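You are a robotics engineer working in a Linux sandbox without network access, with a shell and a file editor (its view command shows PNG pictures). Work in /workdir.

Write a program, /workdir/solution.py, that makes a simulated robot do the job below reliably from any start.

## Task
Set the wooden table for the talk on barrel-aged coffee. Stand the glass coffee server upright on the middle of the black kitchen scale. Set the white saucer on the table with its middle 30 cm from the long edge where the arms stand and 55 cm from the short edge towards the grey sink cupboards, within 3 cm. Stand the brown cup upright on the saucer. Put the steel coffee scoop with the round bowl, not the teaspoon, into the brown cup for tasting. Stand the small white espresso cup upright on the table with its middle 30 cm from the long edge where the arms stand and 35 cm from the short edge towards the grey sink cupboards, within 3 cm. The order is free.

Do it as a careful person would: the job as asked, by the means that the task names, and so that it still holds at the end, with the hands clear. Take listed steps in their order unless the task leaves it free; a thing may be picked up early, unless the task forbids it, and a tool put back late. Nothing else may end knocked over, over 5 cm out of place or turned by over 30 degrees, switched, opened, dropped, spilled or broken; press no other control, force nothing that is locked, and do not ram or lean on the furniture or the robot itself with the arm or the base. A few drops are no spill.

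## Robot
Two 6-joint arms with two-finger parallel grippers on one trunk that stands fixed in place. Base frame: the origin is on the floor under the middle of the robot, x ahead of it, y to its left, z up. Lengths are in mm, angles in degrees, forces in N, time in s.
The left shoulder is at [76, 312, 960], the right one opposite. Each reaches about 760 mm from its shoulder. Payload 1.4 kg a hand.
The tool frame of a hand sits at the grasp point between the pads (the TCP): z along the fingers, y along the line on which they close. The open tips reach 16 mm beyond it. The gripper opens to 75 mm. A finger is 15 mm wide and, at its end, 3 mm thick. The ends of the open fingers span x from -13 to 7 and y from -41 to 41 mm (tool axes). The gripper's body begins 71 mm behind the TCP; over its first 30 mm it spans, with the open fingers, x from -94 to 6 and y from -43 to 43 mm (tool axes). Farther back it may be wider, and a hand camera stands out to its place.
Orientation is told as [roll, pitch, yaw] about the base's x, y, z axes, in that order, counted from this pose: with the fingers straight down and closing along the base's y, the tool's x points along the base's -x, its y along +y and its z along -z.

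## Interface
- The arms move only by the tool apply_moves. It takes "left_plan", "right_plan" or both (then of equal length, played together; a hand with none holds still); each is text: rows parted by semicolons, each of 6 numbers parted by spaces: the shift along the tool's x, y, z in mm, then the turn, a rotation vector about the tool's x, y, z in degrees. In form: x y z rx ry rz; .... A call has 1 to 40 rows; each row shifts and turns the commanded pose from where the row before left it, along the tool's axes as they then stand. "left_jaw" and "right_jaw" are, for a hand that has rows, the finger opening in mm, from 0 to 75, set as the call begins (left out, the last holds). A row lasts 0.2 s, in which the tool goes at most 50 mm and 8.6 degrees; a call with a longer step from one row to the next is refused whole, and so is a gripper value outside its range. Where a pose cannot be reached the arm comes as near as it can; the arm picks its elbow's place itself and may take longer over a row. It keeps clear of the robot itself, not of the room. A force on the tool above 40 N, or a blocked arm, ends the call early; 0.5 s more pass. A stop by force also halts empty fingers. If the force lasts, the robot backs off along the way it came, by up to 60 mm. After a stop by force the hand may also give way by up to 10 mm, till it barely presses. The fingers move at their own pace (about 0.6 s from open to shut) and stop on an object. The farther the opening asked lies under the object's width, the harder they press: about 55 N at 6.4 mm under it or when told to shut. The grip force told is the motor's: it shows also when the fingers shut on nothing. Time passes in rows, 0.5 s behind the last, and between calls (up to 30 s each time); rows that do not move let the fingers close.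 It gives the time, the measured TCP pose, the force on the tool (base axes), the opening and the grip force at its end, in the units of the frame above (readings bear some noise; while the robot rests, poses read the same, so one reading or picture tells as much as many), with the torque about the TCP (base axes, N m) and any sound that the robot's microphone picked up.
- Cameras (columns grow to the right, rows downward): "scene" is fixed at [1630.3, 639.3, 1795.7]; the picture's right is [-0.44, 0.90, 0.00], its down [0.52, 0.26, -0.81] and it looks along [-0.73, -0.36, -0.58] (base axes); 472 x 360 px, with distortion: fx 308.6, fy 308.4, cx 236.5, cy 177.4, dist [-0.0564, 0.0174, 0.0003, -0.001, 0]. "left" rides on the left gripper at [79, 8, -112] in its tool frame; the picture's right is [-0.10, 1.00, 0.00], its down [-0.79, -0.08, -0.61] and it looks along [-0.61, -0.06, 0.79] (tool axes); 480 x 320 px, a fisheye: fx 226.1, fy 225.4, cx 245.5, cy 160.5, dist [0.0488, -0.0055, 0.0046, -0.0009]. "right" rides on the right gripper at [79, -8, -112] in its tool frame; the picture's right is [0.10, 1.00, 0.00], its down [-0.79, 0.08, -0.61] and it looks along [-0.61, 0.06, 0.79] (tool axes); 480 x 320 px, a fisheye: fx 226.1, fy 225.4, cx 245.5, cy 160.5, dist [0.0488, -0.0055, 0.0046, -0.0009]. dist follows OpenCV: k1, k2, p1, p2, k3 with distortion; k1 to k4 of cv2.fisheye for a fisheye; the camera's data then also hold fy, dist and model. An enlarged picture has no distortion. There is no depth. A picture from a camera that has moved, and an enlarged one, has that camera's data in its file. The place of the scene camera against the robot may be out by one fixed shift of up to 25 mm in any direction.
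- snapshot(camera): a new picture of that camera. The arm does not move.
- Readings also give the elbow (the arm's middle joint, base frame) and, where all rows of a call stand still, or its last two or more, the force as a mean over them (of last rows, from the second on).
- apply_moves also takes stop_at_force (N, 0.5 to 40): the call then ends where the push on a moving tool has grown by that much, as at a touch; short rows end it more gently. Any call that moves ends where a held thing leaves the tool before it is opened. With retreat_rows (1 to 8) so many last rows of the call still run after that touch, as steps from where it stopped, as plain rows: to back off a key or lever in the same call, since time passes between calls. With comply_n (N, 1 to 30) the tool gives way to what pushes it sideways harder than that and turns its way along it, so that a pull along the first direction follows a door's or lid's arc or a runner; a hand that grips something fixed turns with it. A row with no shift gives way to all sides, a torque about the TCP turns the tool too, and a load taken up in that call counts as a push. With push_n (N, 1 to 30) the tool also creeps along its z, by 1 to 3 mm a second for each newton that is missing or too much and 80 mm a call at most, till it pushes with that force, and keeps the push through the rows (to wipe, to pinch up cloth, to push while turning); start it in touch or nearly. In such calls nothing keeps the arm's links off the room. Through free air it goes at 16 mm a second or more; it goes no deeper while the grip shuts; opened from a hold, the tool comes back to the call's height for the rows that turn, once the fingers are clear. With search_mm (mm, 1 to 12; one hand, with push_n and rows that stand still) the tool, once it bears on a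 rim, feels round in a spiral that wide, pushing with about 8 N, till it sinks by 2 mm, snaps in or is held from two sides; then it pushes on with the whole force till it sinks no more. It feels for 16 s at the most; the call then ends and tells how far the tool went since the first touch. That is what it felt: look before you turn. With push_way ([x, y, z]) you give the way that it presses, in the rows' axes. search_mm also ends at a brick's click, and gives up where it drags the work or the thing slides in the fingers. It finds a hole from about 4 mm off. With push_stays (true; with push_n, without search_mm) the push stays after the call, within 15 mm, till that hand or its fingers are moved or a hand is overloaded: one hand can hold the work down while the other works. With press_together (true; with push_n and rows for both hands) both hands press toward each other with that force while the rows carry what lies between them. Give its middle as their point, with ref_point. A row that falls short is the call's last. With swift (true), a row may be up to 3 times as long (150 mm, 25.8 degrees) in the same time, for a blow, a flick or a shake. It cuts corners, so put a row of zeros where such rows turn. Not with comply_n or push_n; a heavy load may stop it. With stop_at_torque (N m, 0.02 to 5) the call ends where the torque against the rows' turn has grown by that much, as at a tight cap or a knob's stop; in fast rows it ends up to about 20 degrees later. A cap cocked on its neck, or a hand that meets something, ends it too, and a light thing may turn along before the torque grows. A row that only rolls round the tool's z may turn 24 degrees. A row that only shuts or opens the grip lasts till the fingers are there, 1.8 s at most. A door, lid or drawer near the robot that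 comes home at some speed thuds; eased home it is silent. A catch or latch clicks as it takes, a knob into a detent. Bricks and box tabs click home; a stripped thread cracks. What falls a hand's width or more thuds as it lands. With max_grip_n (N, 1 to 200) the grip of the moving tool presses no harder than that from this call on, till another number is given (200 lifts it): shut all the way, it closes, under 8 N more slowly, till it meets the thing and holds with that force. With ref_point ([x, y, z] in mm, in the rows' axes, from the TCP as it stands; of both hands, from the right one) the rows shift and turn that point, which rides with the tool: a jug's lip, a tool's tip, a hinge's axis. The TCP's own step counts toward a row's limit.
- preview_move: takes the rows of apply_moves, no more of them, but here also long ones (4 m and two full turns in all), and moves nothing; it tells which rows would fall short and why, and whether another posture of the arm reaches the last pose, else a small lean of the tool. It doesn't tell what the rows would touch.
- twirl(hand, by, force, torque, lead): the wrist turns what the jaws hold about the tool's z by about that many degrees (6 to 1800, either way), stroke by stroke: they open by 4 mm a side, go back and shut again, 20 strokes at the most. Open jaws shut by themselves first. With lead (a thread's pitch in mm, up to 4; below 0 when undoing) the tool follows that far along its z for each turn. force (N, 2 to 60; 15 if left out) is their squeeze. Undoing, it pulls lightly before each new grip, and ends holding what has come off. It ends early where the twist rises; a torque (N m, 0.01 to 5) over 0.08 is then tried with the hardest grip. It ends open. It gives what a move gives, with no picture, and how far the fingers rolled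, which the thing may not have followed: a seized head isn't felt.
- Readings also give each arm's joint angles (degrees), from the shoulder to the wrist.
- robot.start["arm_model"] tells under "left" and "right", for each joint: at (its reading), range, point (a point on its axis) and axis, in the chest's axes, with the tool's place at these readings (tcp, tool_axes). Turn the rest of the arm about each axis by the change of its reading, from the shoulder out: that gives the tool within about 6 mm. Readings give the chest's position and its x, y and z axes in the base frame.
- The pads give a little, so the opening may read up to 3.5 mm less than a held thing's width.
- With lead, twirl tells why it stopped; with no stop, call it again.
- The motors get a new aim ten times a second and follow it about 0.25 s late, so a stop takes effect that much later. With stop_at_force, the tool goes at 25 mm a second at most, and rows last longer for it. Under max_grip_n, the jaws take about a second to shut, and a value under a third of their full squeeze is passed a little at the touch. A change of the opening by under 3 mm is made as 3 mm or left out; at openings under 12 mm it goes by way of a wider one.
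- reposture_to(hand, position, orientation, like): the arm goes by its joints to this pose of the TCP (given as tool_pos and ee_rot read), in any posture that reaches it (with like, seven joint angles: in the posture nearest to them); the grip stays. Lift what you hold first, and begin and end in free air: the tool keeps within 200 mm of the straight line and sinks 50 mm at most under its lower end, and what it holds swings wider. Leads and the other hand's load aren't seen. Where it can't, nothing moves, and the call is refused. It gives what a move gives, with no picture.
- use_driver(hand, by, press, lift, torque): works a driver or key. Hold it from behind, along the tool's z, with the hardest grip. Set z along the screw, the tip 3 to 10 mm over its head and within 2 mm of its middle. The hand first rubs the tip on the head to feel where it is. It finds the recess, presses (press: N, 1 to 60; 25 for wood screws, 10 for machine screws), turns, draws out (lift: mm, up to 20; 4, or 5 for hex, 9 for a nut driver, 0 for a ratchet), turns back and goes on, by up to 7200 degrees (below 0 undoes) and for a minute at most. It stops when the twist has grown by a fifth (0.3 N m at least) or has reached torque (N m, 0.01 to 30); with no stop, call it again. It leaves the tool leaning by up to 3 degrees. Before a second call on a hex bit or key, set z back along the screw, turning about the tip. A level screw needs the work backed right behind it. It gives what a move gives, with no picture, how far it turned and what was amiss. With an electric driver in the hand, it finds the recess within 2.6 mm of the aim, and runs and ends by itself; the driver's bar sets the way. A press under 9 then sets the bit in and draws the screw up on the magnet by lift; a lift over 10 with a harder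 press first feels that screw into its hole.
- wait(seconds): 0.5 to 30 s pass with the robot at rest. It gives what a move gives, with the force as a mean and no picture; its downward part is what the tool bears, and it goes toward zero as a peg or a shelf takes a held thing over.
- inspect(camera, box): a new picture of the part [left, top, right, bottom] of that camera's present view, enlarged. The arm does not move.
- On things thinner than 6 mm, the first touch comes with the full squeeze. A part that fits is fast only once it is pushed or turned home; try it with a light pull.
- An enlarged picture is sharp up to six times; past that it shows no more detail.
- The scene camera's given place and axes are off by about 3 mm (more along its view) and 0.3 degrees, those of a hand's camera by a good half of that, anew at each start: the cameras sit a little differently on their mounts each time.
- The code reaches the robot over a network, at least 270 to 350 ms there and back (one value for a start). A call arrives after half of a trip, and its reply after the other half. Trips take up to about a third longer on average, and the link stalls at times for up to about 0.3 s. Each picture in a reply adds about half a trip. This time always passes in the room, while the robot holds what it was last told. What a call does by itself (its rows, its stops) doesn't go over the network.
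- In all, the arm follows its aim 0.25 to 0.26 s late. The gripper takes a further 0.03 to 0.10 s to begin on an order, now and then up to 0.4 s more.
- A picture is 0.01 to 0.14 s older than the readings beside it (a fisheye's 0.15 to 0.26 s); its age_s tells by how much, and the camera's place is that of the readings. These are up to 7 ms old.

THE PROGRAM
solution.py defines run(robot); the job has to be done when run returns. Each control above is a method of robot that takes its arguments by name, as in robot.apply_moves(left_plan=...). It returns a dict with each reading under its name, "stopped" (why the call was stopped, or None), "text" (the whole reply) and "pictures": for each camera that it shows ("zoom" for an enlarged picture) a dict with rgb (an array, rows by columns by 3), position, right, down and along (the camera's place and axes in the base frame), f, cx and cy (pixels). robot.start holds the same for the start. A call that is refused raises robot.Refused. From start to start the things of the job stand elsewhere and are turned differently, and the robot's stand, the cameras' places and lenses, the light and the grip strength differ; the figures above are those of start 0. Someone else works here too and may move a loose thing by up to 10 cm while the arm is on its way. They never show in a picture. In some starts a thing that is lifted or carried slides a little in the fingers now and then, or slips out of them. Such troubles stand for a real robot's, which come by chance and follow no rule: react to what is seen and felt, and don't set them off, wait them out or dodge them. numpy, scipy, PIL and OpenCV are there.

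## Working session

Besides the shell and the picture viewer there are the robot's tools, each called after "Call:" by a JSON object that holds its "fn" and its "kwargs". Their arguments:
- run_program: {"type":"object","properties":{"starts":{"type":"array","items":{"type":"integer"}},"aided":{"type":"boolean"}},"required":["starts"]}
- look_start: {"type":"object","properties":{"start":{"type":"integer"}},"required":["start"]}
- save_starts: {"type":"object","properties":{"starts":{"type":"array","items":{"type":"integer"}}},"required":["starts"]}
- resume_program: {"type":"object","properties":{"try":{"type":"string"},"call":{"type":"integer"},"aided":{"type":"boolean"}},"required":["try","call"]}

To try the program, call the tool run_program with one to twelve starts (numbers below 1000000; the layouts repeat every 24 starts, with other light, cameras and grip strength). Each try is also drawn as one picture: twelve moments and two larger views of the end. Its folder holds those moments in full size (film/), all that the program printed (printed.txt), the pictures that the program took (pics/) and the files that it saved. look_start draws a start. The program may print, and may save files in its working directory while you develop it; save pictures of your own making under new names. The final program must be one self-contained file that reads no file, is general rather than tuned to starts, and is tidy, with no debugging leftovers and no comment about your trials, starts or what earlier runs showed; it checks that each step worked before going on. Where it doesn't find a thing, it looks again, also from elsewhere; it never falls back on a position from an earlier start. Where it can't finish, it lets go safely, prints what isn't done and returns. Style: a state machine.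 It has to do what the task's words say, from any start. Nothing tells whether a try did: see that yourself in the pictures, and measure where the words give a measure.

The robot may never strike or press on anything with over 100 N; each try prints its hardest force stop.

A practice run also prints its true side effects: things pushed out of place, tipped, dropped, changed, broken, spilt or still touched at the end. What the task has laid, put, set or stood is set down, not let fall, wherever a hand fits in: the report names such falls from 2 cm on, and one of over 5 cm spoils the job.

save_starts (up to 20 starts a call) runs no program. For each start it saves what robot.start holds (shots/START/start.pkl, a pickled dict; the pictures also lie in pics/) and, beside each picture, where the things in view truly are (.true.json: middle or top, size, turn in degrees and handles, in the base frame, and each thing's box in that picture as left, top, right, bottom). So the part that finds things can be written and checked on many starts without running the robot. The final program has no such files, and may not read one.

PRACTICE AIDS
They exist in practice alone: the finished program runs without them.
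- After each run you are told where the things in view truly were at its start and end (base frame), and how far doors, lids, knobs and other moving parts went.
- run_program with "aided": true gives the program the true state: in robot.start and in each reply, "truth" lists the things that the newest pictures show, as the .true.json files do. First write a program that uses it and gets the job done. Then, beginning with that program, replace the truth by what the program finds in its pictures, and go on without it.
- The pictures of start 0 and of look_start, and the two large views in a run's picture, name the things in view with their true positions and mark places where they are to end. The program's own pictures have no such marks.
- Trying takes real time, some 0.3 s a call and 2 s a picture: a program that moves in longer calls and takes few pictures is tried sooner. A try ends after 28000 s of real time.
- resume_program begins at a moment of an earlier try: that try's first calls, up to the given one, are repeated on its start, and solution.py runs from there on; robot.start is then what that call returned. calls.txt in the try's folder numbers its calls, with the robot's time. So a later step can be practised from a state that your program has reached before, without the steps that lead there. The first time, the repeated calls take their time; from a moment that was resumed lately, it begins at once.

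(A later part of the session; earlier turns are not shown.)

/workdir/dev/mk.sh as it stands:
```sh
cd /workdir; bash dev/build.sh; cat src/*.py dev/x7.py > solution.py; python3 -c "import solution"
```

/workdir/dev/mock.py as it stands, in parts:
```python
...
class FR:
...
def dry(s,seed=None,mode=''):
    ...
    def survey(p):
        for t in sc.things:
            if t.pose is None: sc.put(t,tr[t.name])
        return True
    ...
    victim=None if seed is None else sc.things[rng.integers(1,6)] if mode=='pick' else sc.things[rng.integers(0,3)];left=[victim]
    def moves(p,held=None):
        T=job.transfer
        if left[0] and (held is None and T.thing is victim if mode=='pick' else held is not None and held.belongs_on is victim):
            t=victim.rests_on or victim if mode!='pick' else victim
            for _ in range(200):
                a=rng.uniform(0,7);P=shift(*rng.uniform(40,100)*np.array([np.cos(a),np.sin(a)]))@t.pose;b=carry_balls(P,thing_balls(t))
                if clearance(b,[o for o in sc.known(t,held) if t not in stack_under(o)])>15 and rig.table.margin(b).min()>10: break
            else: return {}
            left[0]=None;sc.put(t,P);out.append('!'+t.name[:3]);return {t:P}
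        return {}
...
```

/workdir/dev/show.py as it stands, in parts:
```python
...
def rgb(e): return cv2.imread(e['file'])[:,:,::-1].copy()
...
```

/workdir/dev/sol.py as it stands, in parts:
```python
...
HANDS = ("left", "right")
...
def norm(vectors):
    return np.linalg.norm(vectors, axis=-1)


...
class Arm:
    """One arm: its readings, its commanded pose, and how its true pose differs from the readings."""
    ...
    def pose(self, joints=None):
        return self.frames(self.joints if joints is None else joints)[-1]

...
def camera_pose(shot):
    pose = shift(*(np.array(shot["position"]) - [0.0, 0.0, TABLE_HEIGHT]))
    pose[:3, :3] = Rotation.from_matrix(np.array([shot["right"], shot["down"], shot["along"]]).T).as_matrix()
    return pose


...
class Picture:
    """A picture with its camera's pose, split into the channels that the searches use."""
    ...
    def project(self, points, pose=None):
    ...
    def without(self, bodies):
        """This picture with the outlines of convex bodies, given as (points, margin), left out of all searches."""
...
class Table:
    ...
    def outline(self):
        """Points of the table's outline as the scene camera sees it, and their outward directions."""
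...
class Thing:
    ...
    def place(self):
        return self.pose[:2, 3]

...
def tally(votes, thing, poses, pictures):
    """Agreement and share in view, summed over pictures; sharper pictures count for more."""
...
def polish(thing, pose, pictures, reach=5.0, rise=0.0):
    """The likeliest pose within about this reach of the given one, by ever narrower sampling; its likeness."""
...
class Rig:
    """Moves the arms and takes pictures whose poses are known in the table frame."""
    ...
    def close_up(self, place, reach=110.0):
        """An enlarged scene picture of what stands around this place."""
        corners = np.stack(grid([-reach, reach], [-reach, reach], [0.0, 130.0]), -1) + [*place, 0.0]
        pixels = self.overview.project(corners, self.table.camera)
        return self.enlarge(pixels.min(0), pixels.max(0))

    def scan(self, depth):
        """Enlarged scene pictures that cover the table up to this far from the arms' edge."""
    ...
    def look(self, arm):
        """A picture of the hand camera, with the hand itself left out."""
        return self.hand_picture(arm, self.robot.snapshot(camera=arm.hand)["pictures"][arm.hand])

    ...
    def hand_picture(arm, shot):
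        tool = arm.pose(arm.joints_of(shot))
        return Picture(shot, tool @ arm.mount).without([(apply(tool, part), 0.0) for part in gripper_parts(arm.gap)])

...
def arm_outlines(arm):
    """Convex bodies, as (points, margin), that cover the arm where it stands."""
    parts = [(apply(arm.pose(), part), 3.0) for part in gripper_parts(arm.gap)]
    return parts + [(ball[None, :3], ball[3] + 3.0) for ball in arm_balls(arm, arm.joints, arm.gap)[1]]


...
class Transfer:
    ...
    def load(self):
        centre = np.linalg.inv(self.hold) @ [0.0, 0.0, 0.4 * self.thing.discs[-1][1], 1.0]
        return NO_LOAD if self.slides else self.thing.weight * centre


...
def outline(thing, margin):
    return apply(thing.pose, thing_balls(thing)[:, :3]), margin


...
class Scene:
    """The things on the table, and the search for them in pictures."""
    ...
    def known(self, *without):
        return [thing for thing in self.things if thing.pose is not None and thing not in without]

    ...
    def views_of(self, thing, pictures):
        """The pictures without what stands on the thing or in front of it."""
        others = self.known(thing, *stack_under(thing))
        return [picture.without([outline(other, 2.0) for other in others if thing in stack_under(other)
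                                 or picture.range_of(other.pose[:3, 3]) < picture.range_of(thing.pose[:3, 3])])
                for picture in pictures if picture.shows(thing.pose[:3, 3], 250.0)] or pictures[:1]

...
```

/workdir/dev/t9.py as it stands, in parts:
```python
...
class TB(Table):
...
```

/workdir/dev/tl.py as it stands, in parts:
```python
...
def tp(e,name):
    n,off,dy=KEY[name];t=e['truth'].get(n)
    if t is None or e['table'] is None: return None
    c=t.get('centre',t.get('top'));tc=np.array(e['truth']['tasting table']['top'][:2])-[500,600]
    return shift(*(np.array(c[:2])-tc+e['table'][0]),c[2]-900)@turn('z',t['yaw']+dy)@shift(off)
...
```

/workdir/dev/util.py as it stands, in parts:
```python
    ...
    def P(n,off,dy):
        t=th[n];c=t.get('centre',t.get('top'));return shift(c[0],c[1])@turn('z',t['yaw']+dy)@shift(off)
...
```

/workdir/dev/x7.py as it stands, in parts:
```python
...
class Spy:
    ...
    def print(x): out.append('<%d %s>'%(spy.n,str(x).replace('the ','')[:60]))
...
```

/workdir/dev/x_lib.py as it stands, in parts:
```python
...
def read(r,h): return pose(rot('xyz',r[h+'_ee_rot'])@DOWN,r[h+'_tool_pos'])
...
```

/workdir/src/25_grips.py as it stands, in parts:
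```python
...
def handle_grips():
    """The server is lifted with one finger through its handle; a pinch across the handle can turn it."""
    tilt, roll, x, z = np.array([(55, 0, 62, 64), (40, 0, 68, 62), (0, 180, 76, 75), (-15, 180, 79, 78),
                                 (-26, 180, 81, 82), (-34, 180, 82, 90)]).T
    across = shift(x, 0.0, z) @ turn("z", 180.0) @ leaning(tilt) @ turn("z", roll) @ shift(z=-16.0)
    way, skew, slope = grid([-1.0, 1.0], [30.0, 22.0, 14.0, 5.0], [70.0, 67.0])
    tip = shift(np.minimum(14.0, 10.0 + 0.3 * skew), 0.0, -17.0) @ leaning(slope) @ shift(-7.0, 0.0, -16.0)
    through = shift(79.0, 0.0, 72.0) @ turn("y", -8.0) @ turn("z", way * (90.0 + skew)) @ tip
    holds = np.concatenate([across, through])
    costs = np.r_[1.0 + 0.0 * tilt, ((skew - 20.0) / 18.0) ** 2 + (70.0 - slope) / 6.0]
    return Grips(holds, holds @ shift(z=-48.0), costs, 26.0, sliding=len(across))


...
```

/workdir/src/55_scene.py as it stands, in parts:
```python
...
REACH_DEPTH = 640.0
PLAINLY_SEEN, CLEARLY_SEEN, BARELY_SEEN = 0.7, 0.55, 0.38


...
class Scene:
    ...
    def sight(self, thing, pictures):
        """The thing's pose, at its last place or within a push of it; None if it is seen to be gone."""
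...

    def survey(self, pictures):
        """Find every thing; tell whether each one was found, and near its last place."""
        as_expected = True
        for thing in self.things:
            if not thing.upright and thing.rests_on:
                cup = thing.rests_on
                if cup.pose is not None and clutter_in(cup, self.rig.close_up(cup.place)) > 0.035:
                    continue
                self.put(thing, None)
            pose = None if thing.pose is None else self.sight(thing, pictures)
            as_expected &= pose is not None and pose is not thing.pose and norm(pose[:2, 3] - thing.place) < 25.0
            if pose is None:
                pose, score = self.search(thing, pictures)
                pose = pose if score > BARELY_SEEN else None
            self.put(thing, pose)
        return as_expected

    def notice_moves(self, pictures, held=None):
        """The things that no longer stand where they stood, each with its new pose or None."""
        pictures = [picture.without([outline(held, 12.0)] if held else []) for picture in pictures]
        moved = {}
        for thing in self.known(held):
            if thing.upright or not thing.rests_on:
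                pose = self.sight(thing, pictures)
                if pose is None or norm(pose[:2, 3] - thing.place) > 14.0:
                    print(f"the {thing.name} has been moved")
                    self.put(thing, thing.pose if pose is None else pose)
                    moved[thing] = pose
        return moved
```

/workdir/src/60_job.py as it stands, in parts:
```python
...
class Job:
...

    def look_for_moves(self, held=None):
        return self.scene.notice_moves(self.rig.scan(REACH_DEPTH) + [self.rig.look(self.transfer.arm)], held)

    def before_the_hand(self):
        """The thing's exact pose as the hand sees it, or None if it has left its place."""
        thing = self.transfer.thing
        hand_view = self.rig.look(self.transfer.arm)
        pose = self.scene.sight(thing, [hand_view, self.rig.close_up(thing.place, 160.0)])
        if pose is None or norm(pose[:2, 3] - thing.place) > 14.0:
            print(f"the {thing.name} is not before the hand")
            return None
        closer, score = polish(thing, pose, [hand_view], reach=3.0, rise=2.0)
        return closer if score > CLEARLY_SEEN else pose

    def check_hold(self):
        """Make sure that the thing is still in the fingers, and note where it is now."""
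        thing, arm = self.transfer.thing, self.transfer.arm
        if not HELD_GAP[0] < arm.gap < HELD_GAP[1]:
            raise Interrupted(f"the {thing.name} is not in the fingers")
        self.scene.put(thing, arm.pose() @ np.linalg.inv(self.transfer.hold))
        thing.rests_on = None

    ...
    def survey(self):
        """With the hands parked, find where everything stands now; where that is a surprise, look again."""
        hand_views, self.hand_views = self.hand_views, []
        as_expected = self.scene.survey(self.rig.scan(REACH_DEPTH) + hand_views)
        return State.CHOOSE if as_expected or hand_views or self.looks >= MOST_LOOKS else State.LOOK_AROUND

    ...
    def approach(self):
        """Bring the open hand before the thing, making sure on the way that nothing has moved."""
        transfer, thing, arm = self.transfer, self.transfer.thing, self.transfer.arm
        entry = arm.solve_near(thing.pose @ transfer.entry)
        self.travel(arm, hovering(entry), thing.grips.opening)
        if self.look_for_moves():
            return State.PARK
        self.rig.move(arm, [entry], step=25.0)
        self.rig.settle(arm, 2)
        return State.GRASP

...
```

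```bash
cd /workdir; sed -i 's/(-26, 180, 81, 82), (-34, 180, 82, 90)\]/(-26, 180, 81, 82), (-34, 180, 82, 90), (-41, 180, 79, 96)]/' src/25_grips.py; bash dev/mk.sh; cd dev; python3 mock.py none 3; (python3 mock.py pick $(seq 100 159) > o1.txt 2>&1 &  python3 mock.py place $(seq 200 259) > o2.txt 2>&1; wait); grep -c OK o1.txt o2.txt; grep -v "OK \|not done" o1.txt o2.txt; grep -h RR o2.txt | grep -v "RR-carryG" | head -20
```

```text
3 None OK  esp/r33(0.0) ser*/l6(1.6) ser/l17(0.4) sau/l11(0.0) bro/l143(0.5) sco/l3(1.5) 2s
o1.txt:58
o2.txt:52
o1.txt:16 112 FAIL esp/r57(0.0) ser*/r17(1.0) ser/l17(0.4) sau/l90(0.0) !sau 6s
o1.txt:2 122 FAIL esp/r3(0.0) ser/l9(0.4) sau/l42(0.6) bro/l123(0.4) sco/l7(2.6) !sco 5s
o2.txt:12 204 FAIL esp/r28(0.1) ser*/l4(1.5) ser/l19(0.5) sau/l57(0.0) bro/l160(0.4) sco/l9(0.7) !sau RR-carry 6s
o2.txt:19 211 FAIL esp/r2(0.0) ser/l17(0.3) !sca RR-carryG sau/l91(0.0) bro/r3(0.4) 4s
o2.txt:4 220 FAIL esp/r21(0.0) ser/l17(0.4) sau/l91(0.4) bro/r88(0.7) sco/l1(1.1) !sau RR-carry 6s
o2.txt:10 226 FAIL esp/r57(0.0) ser/l9(0.4) sau/l29(0.1) bro/r64(0.7) sco/l2(1.2) !sau RR-carry 6s
o2.txt:21 237 FAIL esp/r129(0.0) ser/l17(0.4) sau/l6(0.2) bro/l95(0.5) sco/l2(0.7) !sau RR-carry 7s
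o2.txt:3 243 FAIL esp/r33(0.0) ser*/l6(1.6) ser/l17(0.4) sau/l11(0.0) bro/l143(0.5) sco/l3(1.5) !sau RR-carry 5s
o2.txt:7 247 FAIL esp/r107(0.2) ser/l15(0.9) !sca RR-carry bro*/r32(0.7) sau/r28(0.2) bro/r47(0.5) sco*/l8(1.3) sco/r11(1.0) 9s
o2.txt:9 249 FAIL esp/r81(0.0) ser*/l6(1.6) ser/l17(0.3) sau/l10(0.2) bro/r142(0.7) sco/l2(1.5) !sau RR-carry 6s
9 201 OK  esp/r81(0.0) ser*/l6(1.6) !sca RR-carry ser*/l6(1.8) ser/l19(0.6) sau/l11(0.3) bro/r142(0.7) sco/l3(3.1) 3s
12 204 FAIL esp/r28(0.1) ser*/l4(1.5) ser/l19(0.5) sau/l57(0.0) bro/l160(0.4) sco/l9(0.7) !sau RR-carry 6s
13 205 OK  esp/r142(0.1) ser/l17(0.4) sau/l50(0.2) bro/l124(0.4) !sau RR-carry sau/l58(0.3) bro/l136(0.4) sco/l2(0.5) 4s
14 206 OK  esp/r136(0.1) ser/l9(0.6) bro*/r194(0.6) !sau RR-carry sau/l67(2.4) bro/r23(0.8) sco/l2(1.4) 4s
16 208 OK  esp/r57(0.0) ser*/r17(1.0) ser/l17(0.4) sau/l90(0.0) bro/r94(0.7) sco/r10(0.6) !sau RR-carry bro*/r82(3.9) sau/l90(0.0) bro/r70(0.7) sco/r11(0.6) 6s
17 209 OK  esp/r3(0.0) ser/l14(2.6) sau/l84(0.1) bro/l45(0.4) sco/l3(0.5) !sau RR-carry bro*/l20(4.0) sau/l86(0.3) bro/l33(0.3) sco/l3(0.5) 7s
18 210 OK  esp/r195(0.0) ser*/l5(1.2) !sca RR-carry ser*/l5(1.4) ser/l9(0.5) sau/l65(2.5) bro/l45(0.4) sco*/l5(0.4) sco/l2(0.4) 4s
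23 215 OK  esp/r74(0.0) ser*/r1(1.5) ser/l17(0.3) sau/l1(0.1) bro/r98(0.4) sco/l3(2.1) !sau RR-carry bro*/r179(4.2) sau/r15(0.0) bro/r51(0.3) sco/l0(1.1) 6s
0 216 OK  esp/l147(0.0) ser/l21(1.2) sau/l38(0.5) bro/l2(0.3) sco/l11(0.1) !sau RR-carry bro*/l105(3.9) sau/l45(0.0) bro/l92(0.3) sco/l11(0.1) 6s
1 217 OK  esp/r57(0.0) ser/l9(0.4) sau/l9(0.1) bro/r106(0.4) sco/l2(1.4) !sau RR-carry bro*/r4(4.2) sau/r23(0.2) bro/r16(0.4) sco/l2(1.4) 7s
2 218 OK  esp/r3(0.0) ser/l9(0.4) sau/l42(0.6) bro/l123(0.4) !sau RR-carry sau/l36(0.7) bro/l159(0.3) sco/l7(2.6) 5s
3 219 OK  esp/r33(0.0) ser*/l6(1.6) !sca RR-carry ser*/l6(1.4) ser/l17(0.4) sau/l9(0.0) bro/l143(0.5) sco/l3(1.7) 3s
4 220 FAIL esp/r21(0.0) ser/l17(0.4) sau/l91(0.4) bro/r88(0.7) sco/l1(1.1) !sau RR-carry 6s
5 221 OK  esp/r147(0.0) ser/l9(0.9) sau/l5(0.1) bro/l161(0.5) !sau RR-carry sau/l4(0.0) bro/l149(0.5) sco/l3(1.0) 4s
6 222 OK  esp/r171(0.0) ser/l9(0.3) sau/l83(0.0) bro/l173(0.5) !sau RR-carry sau/l83(0.0) bro/l197(0.5) sco/l1(0.6) 4s
7 223 OK  esp/r107(0.2) ser/l15(0.9) sau/r24(0.4) bro/r35(0.5) !sau RR-carry sau/r26(0.0) bro/r11(0.5) sco*/l6(1.3) sco/r11(0.7) 4s
8 224 OK  esp/r69(0.0) ser/r7(0.7) sau/l71(0.1) bro/r88(0.4) sco/l2(1.2) !sau RR-carry bro*/r112(4.1) sau/r82(0.0) bro/r202(0.4) sco/l1(1.3) 5s
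9 225 OK  esp/r81(0.0) ser*/l6(1.6) ser/l17(0.3) sau/l10(0.2) bro/r142(0.7) sco/l2(1.5) !sau RR-carry bro*/r50(3.8) sau/l21(0.0) bro/r154(0.7) sco/l2(1.3) 7s
10 226 FAIL esp/r57(0.0) ser/l9(0.4) sau/l29(0.1) bro/r64(0.7) sco/l2(1.2) !sau RR-carry 6s
11 227 OK  esp/r111(0.0) sau/l5(0.2) ser/l9(0.3) bro/l93(0.4) !sau RR-carry sau/r2(0.0) bro/l93(0.3) sco*/l4(0.6) sco/l9(0.3) 8s
```

```bash
cd /workdir/dev; cat > nl.py <<'EOF'
from tl import *
from t9 import TB
def NL(run): return load(run)
def fake_arm(e,hand):
    a=Arm.__new__(Arm);d=e['arms'][hand];a.hand=hand;a.side=1. if hand=='left' else -1.
    for k in('joints','aim','bias','error','gap','mount'): setattr(a,k,d[k])
    return a
def picture(e):
    shot=dict(e['shot'],rgb=rgb(e))
    if e['cam'] in('zoom','scene'): return Picture(shot,e['table'][1] if e['table'] else camera_pose(shot)).without([b for h in HANDS for b in arm_outlines(fake_arm(e,h))])
    return Rig.hand_picture(fake_arm(e,e['cam']),shot)
def crop(p,pt,half=110,out=300,gamma=.6,im=None):
    u,v=p.project(np.array([pt]))[0];s=p.shot['f']/norm(pt-p.pose[:3,3]);r=half*s
    im=(255*(p.shot['rgb']/255.)**gamma).astype(np.uint8) if im is None else im
    if not(0<u<im.shape[1] and 0<v<im.shape[0]): return None
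    k=out/(2*r);M=np.array([[k,0,out/2-k*u],[0,k,out/2-k*v]])
    return cv2.warpAffine(im,M,(out,out),flags=cv2.INTER_CUBIC)
def groups(L):
    """runs of consecutive pictures"""
    out=[];cur=[]
    for e in L:
        if e['kind']=='pic' and (not cur or cur[-1]['state']==e['state']): cur.append(e)
        else:
            if cur: out.append(cur)
            cur=[e] if e['kind']=='pic' else []
    return [g for g in out+[cur] if g and g[0]['state'] not in('unfold','look_around')]
def true_scene(e):
    r=type('R',(),{})();r.table=TB(e['table'][0]);sc=Scene(r)
    for t in sc.things:
        T=tp(e,t.name)
        if T is None: continue
        T[2,3]-=dict(saucer=10,server=60,scoop=12,scale=18).get(t.name,29 if t.name=='brown cup' else 22)
        if abs(T[2,3])<2.5:T[2,3]=0
        t.pose=T;t.rests_on=t.belongs_on if T[2,3]>3 else None
    return sc
EOF
cat > t22.py <<'EOF'
from nl import *
for run in sys.argv[1:]:
    L=NL(run)
    for g in groups(L)[:22]:
        e=g[-1];sc=true_scene(e);ps=[picture(x) for x in g];t0=time.time()
        held=[t for t in sc.things if t.name==e['thing'] and e['state'] in('lift','carry')]
        ps=[p.without([outline(h,12.) for h in held]) for p in ps];s=''
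        for t in sc.known(*held):
            v=sc.views_of(t,ps);P,k=polish(t,t.pose,v);seen=tally(body_votes,t,t.pose[None],v)[1][0]
            s+=' %s %.2f(%.1f)%2.0f'%(t.name[:3],k,seen,norm(P[:2,3]-t.place))
        print(e['n'],e['state'][:4],len(g),s,'%.1fs'%(time.time()-t0))
EOF
python3 t22.py 011_start25 011_start24
```

```text
36 surv 9  sca 1.25(5.2) 2 sau 0.91(4.7) 3 bro 0.89(0.8) 1 ser 0.89(1.8) 1 esp 0.91(1.1) 1 sco 1.11(3.9) 3 0.9s
47 appr 10  sca 1.25(5.2) 2 sau 0.91(4.7) 3 bro 0.89(0.8) 1 ser 0.89(1.8) 1 esp 0.82(1.9) 1 sco 1.11(3.9) 3 1.0s
50 appr 1  sca 0.00(0.0) 0 sau 0.00(0.0) 0 bro 0.00(0.0) 0 ser 0.00(0.0) 0 esp 0.65(1.0) 3 sco 0.00(0.0) 0 0.2s
69 lift 10  sca 1.25(5.2) 2 sau 0.91(4.7) 3 bro 0.90(0.8) 1 ser 0.89(1.8) 1 sco 1.11(3.9) 3 0.8s
82 carr 10  sca 1.25(5.2) 2 sau 0.91(4.7) 3 bro 0.90(0.8) 1 ser 0.89(1.8) 1 sco 1.11(3.9) 3 0.9s
99 surv 9  sca 1.25(5.2) 2 sau 0.91(4.7) 3 bro 0.88(0.8) 1 ser 0.89(1.8) 1 esp 0.88(1.6) 1 sco 1.11(3.9) 3 1.0s
110 appr 10  sca 1.19(5.7) 2 sau 0.88(4.8) 3 bro 0.44(1.4) 1 ser 0.74(2.6) 0 esp 0.88(1.6) 1 sco 1.12(3.9) 3 1.1s
114 appr 1  sca 0.45(0.6) 6 sau 0.02(0.2) 5 bro 0.14(0.6) 7 ser 0.76(0.6) 4 esp 0.00(0.0) 0 sco 0.74(0.4) 5 0.2s
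134 lift 10  sca 1.18(5.8) 2 sau 0.87(4.9) 3 bro 0.47(1.0) 1 esp 0.88(1.6) 1 sco 1.12(3.9) 3 0.8s
148 carr 10  sca 1.21(3.4) 2 sau 0.88(4.6) 3 bro 0.90(0.8) 1 esp 0.85(1.6) 1 sco 0.43(0.0) 4 0.8s
165 surv 9  sca 1.25(2.0) 2 sau 0.91(4.7) 3 bro 0.90(0.8) 1 ser 0.84(5.9) 3 esp 0.88(1.6) 1 sco 1.11(3.9) 3 0.9s
176 appr 10  sca 1.25(2.0) 2 sau 0.82(5.5) 3 bro 0.47(0.3) 1 ser 0.84(5.9) 3 esp 0.80(1.8) 1 sco 1.10(3.9) 3 1.1s
179 appr 1  sca 0.00(0.0) 0 sau 0.46(0.7) 9 bro 0.00(0.0) 0 ser 0.00(0.0) 0 esp 0.00(0.0) 0 sco 0.00(0.0) 0 0.2s
197 lift 10  sca 1.25(2.0) 2 bro 0.27(0.2) 1 ser 0.85(5.9) 3 esp 0.87(1.6) 1 sco 1.11(3.9) 3 0.9s
211 carr 10  sca 1.25(2.0) 2 bro -0.00(0.0) 1 ser 0.86(5.9) 3 esp 0.72(2.0) 1 sco 1.11(3.9) 3 1.0s
228 surv 9  sca 1.25(2.0) 2 sau 0.89(3.4) 3 bro 0.90(0.8) 1 ser 0.85(5.9) 3 esp 0.87(1.6) 1 sco 1.11(3.9) 3 0.9s
239 appr 10  sca 1.24(2.0) 2 sau 0.85(3.8) 3 bro 0.85(1.5) 2 ser 0.66(6.1) 3 esp 0.71(2.0) 1 sco 1.11(3.9) 3 1.1s
242 appr 1  sca 0.18(0.1) 3 sau 0.23(0.3) 4 bro 0.90(1.0) 2 ser 0.15(0.2) 7 esp 0.18(0.2) 7 sco 0.00(0.0) 0 0.2s
259 lift 10  sca 1.24(2.0) 2 sau 0.89(3.4) 3 ser 0.76(6.1) 3 esp 0.71(2.0) 1 sco 1.11(3.9) 3 0.9s
273 carr 10  sca 1.25(2.0) 2 sau 0.86(3.1) 2 ser 0.83(5.9) 3 esp 0.75(2.5) 2 sco 1.11(3.9) 3 0.9s
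290 surv 9  sca 1.25(2.0) 2 sau 0.89(2.6) 1 bro 0.73(3.1) 3 ser 0.86(5.9) 3 esp 0.87(1.6) 1 sco 1.11(3.9) 3 1.0s
301 appr 10  sca 1.24(2.2) 2 sau 0.89(2.6) 1 bro 0.73(3.1) 3 ser 0.71(6.2) 3 esp 0.88(1.6) 1 sco 1.05(4.1) 3 1.0s
32 surv 6  sca 1.23(0.9) 1 sau 0.91(1.1) 3 bro 1.19(1.2) 1 ser 0.94(0.8) 2 esp 0.81(0.9) 1 sco 0.94(0.7) 3 0.3s
40 appr 7  sca 1.04(1.1) 1 sau 0.91(1.1) 3 bro 1.08(1.5) 1 ser 0.86(1.8) 3 esp 0.71(1.0) 1 sco 0.94(0.7) 2 0.5s
52 surv 6  sca 1.25(0.9) 2 sau 0.92(1.1) 3 bro 1.21(1.2) 1 ser 0.96(0.8) 1 esp 0.84(0.9) 1 sco 0.94(0.7) 3 0.3s
60 appr 7  sca 1.16(1.0) 2 sau 0.85(1.3) 3 bro 1.09(1.9) 1 ser 0.82(1.1) 2 esp 0.77(1.6) 0 sco 0.89(0.7) 3 0.5s
64 appr 1  sca 0.02(0.1) 0 sau 0.16(0.1) 6 bro 0.65(0.7) 7 ser 0.11(0.3) 3 esp 0.85(1.0) 3 sco 0.02(0.0) 0 0.2s
80 lift 7  sca 1.14(1.0) 2 sau 0.84(1.3) 3 bro 1.10(1.8) 1 ser 0.75(1.1) 2 sco 0.91(0.8) 3 0.4s
90 carr 7  sca 1.06(1.1) 1 sau 0.81(1.8) 2 bro 1.21(0.8) 2 ser 0.87(0.9) 2 sco 0.94(0.7) 3 0.4s
104 surv 6  sca 1.25(0.9) 2 sau 0.92(1.1) 3 bro 1.21(1.2) 1 ser 0.96(0.8) 2 esp 0.91(1.0) 3 sco 0.94(0.7) 4 0.3s
112 appr 7  sca 1.13(1.0) 1 sau 0.76(1.4) 2 bro 0.81(1.6) 1 ser 0.82(1.5) 3 esp 0.84(1.1) 3 sco 0.94(0.7) 3 0.5s
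115 appr 1  sca 0.17(0.1) 2 sau 0.15(0.3) 7 bro 0.57(0.7) 2 ser 0.85(0.7) 4 esp 0.00(0.0) 0 sco 0.00(0.0) 0 0.2s
131 lift 7  sca 1.23(0.9) 2 sau 0.66(1.5) 3 bro 1.10(1.4) 1 esp 0.50(1.5) 2 sco 0.93(0.7) 3 0.3s
142 carr 7  sca 1.22(0.5) 2 sau 0.88(1.1) 3 bro 1.17(1.2) 1 esp 0.90(1.0) 3 sco 0.20(0.1) 3 0.3s
156 surv 6  sca 1.25(0.5) 2 sau 0.91(1.1) 3 bro 1.21(1.2) 1 ser 0.71(1.0) 2 esp 0.89(1.0) 3 sco 0.94(0.7) 4 0.3s
164 appr 7  sca 1.22(0.5) 2 sau 0.59(2.0) 1 bro 1.23(0.8) 1 ser 0.82(1.0) 2 esp 0.90(1.0) 3 sco 0.92(0.7) 3 0.4s
167 appr 1  sca 0.00(0.0) 1 sau 0.43(0.7)12 bro 0.00(0.0) 0 ser 0.00(0.0) 0 esp 0.00(0.0) 0 sco 0.00(0.0) 0 0.2s
182 lift 7  sca 1.22(0.5) 2 bro 0.90(0.9) 1 ser 0.70(1.0) 2 esp 0.89(1.0) 3 sco 0.93(0.7) 3 0.3s
192 carr 7  sca 1.21(0.5) 2 bro 1.18(1.2) 1 ser 0.71(1.0) 2 esp 0.89(1.0) 3 sco 0.92(0.7) 3 0.3s
206 surv 6  sca 1.25(0.5) 2 sau 0.90(1.3) 2 bro 1.21(1.2) 1 ser 0.72(1.0) 2 esp 0.88(1.0) 3 sco 0.94(0.7) 3 0.2s
214 appr 7  sca 1.21(0.5) 1 sau 0.82(1.8) 2 bro 1.16(2.0) 1 ser 0.65(1.1) 2 esp 0.54(1.5) 2 sco 0.73(1.0) 1 0.4s
217 appr 1  sca 0.04(0.0) 2 sau 0.52(0.4) 2 bro 1.07(1.0) 2 ser 0.04(0.1)11 esp 0.64(0.5) 6 sco 0.46(0.3)19 0.2s
224 surv 6  sca 1.25(0.5) 2 sau 0.90(1.3) 2 bro 1.17(0.9) 1 ser 0.72(1.0) 2 esp 0.90(1.0) 1 sco 0.94(0.7) 3 0.2s
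232 appr 7  sca 1.15(0.6) 1 sau 0.82(1.8) 2 bro 1.10(1.7) 1 ser 0.61(1.1) 2 esp 0.57(1.5) 2 sco 0.71(1.0) 2 0.4s
```

```bash
cd /workdir; python3 - <<'EOF'
def sub(f,a,b,n=1):
    s=open(f).read();assert s.count(a)>=1,(f,a);open(f,'w').write(s.replace(a,b) if n==0 else s.replace(a,b,n))
f='/workdir/src/60_job.py'
s=open(f).read();a=s.index('    def look_for_moves(');b=s.index('    def check_hold(')
s=s[:a]+'''    def before_the_hand(self):
        """The thing's exact pose, if possible as the hand sees it; None if it has left its place."""
        thing = self.transfer.thing
        pose = self.scene.sight(thing, [self.rig.close_up(thing.place, 160.0)])
        if pose is None or norm(pose[:2, 3] - thing.place) < STAYED:
            closer, score = polish(thing, thing.pose, [self.rig.look(self.transfer.arm)], reach=3.0, rise=2.0)
            if score > CLEARLY_SEEN:
                return closer
            if pose is not None and (pose is not thing.pose or score > FAINTLY_SEEN):
                return pose
        print(f"the {thing.name} is not before the hand")
        return None

'''+s[b:]
s=s.replace('self.look_for_moves(','self.scene.notice_moves(')
s=s.replace('as_expected = self.scene.survey(self.rig.scan(REACH_DEPTH) + hand_views)','as_expected = self.scene.survey(hand_views)')
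open(f,'w').write(s)
f='/workdir/src/55_scene.py'
sub(f,'PLAINLY_SEEN, CLEARLY_SEEN, BARELY_SEEN = 0.7, 0.55, 0.38\n','PLAINLY_SEEN, CLEARLY_SEEN, BARELY_SEEN, FAINTLY_SEEN = 0.7, 0.55, 0.38, 0.25\nSTAYED = 14.0\n')
sub(f,'def notice_moves(self, pictures, held=None):','def notice_moves(self, held=None):')
sub(f,'else []) for picture in pictures]\n        moved','else []) for picture in self.rig.scan(REACH_DEPTH)]\n        moved')
sub(f,'> 14.0:','> STAYED:')
sub(f,'''    def survey(self, pictures):
        """Find every thing; tell whether each one was found, and near its last place."""
''','''    def survey(self, hand_views):
        """Find every thing; tell whether each one was seen, and near its last place."""
        pictures = self.rig.scan(REACH_DEPTH) + hand_views
''')
sub('/workdir/dev/mock.py','def moves(p,held=None):','def moves(held=None):')
EOF
bash dev/mk.sh; cd dev; python3 mock.py none 3
```

```text
3 None OK  esp/r33(0.0) ser*/l6(1.6) ser/l17(0.4) sau/l11(0.0) bro/l143(0.5) sco/l3(1.5) 2s
```

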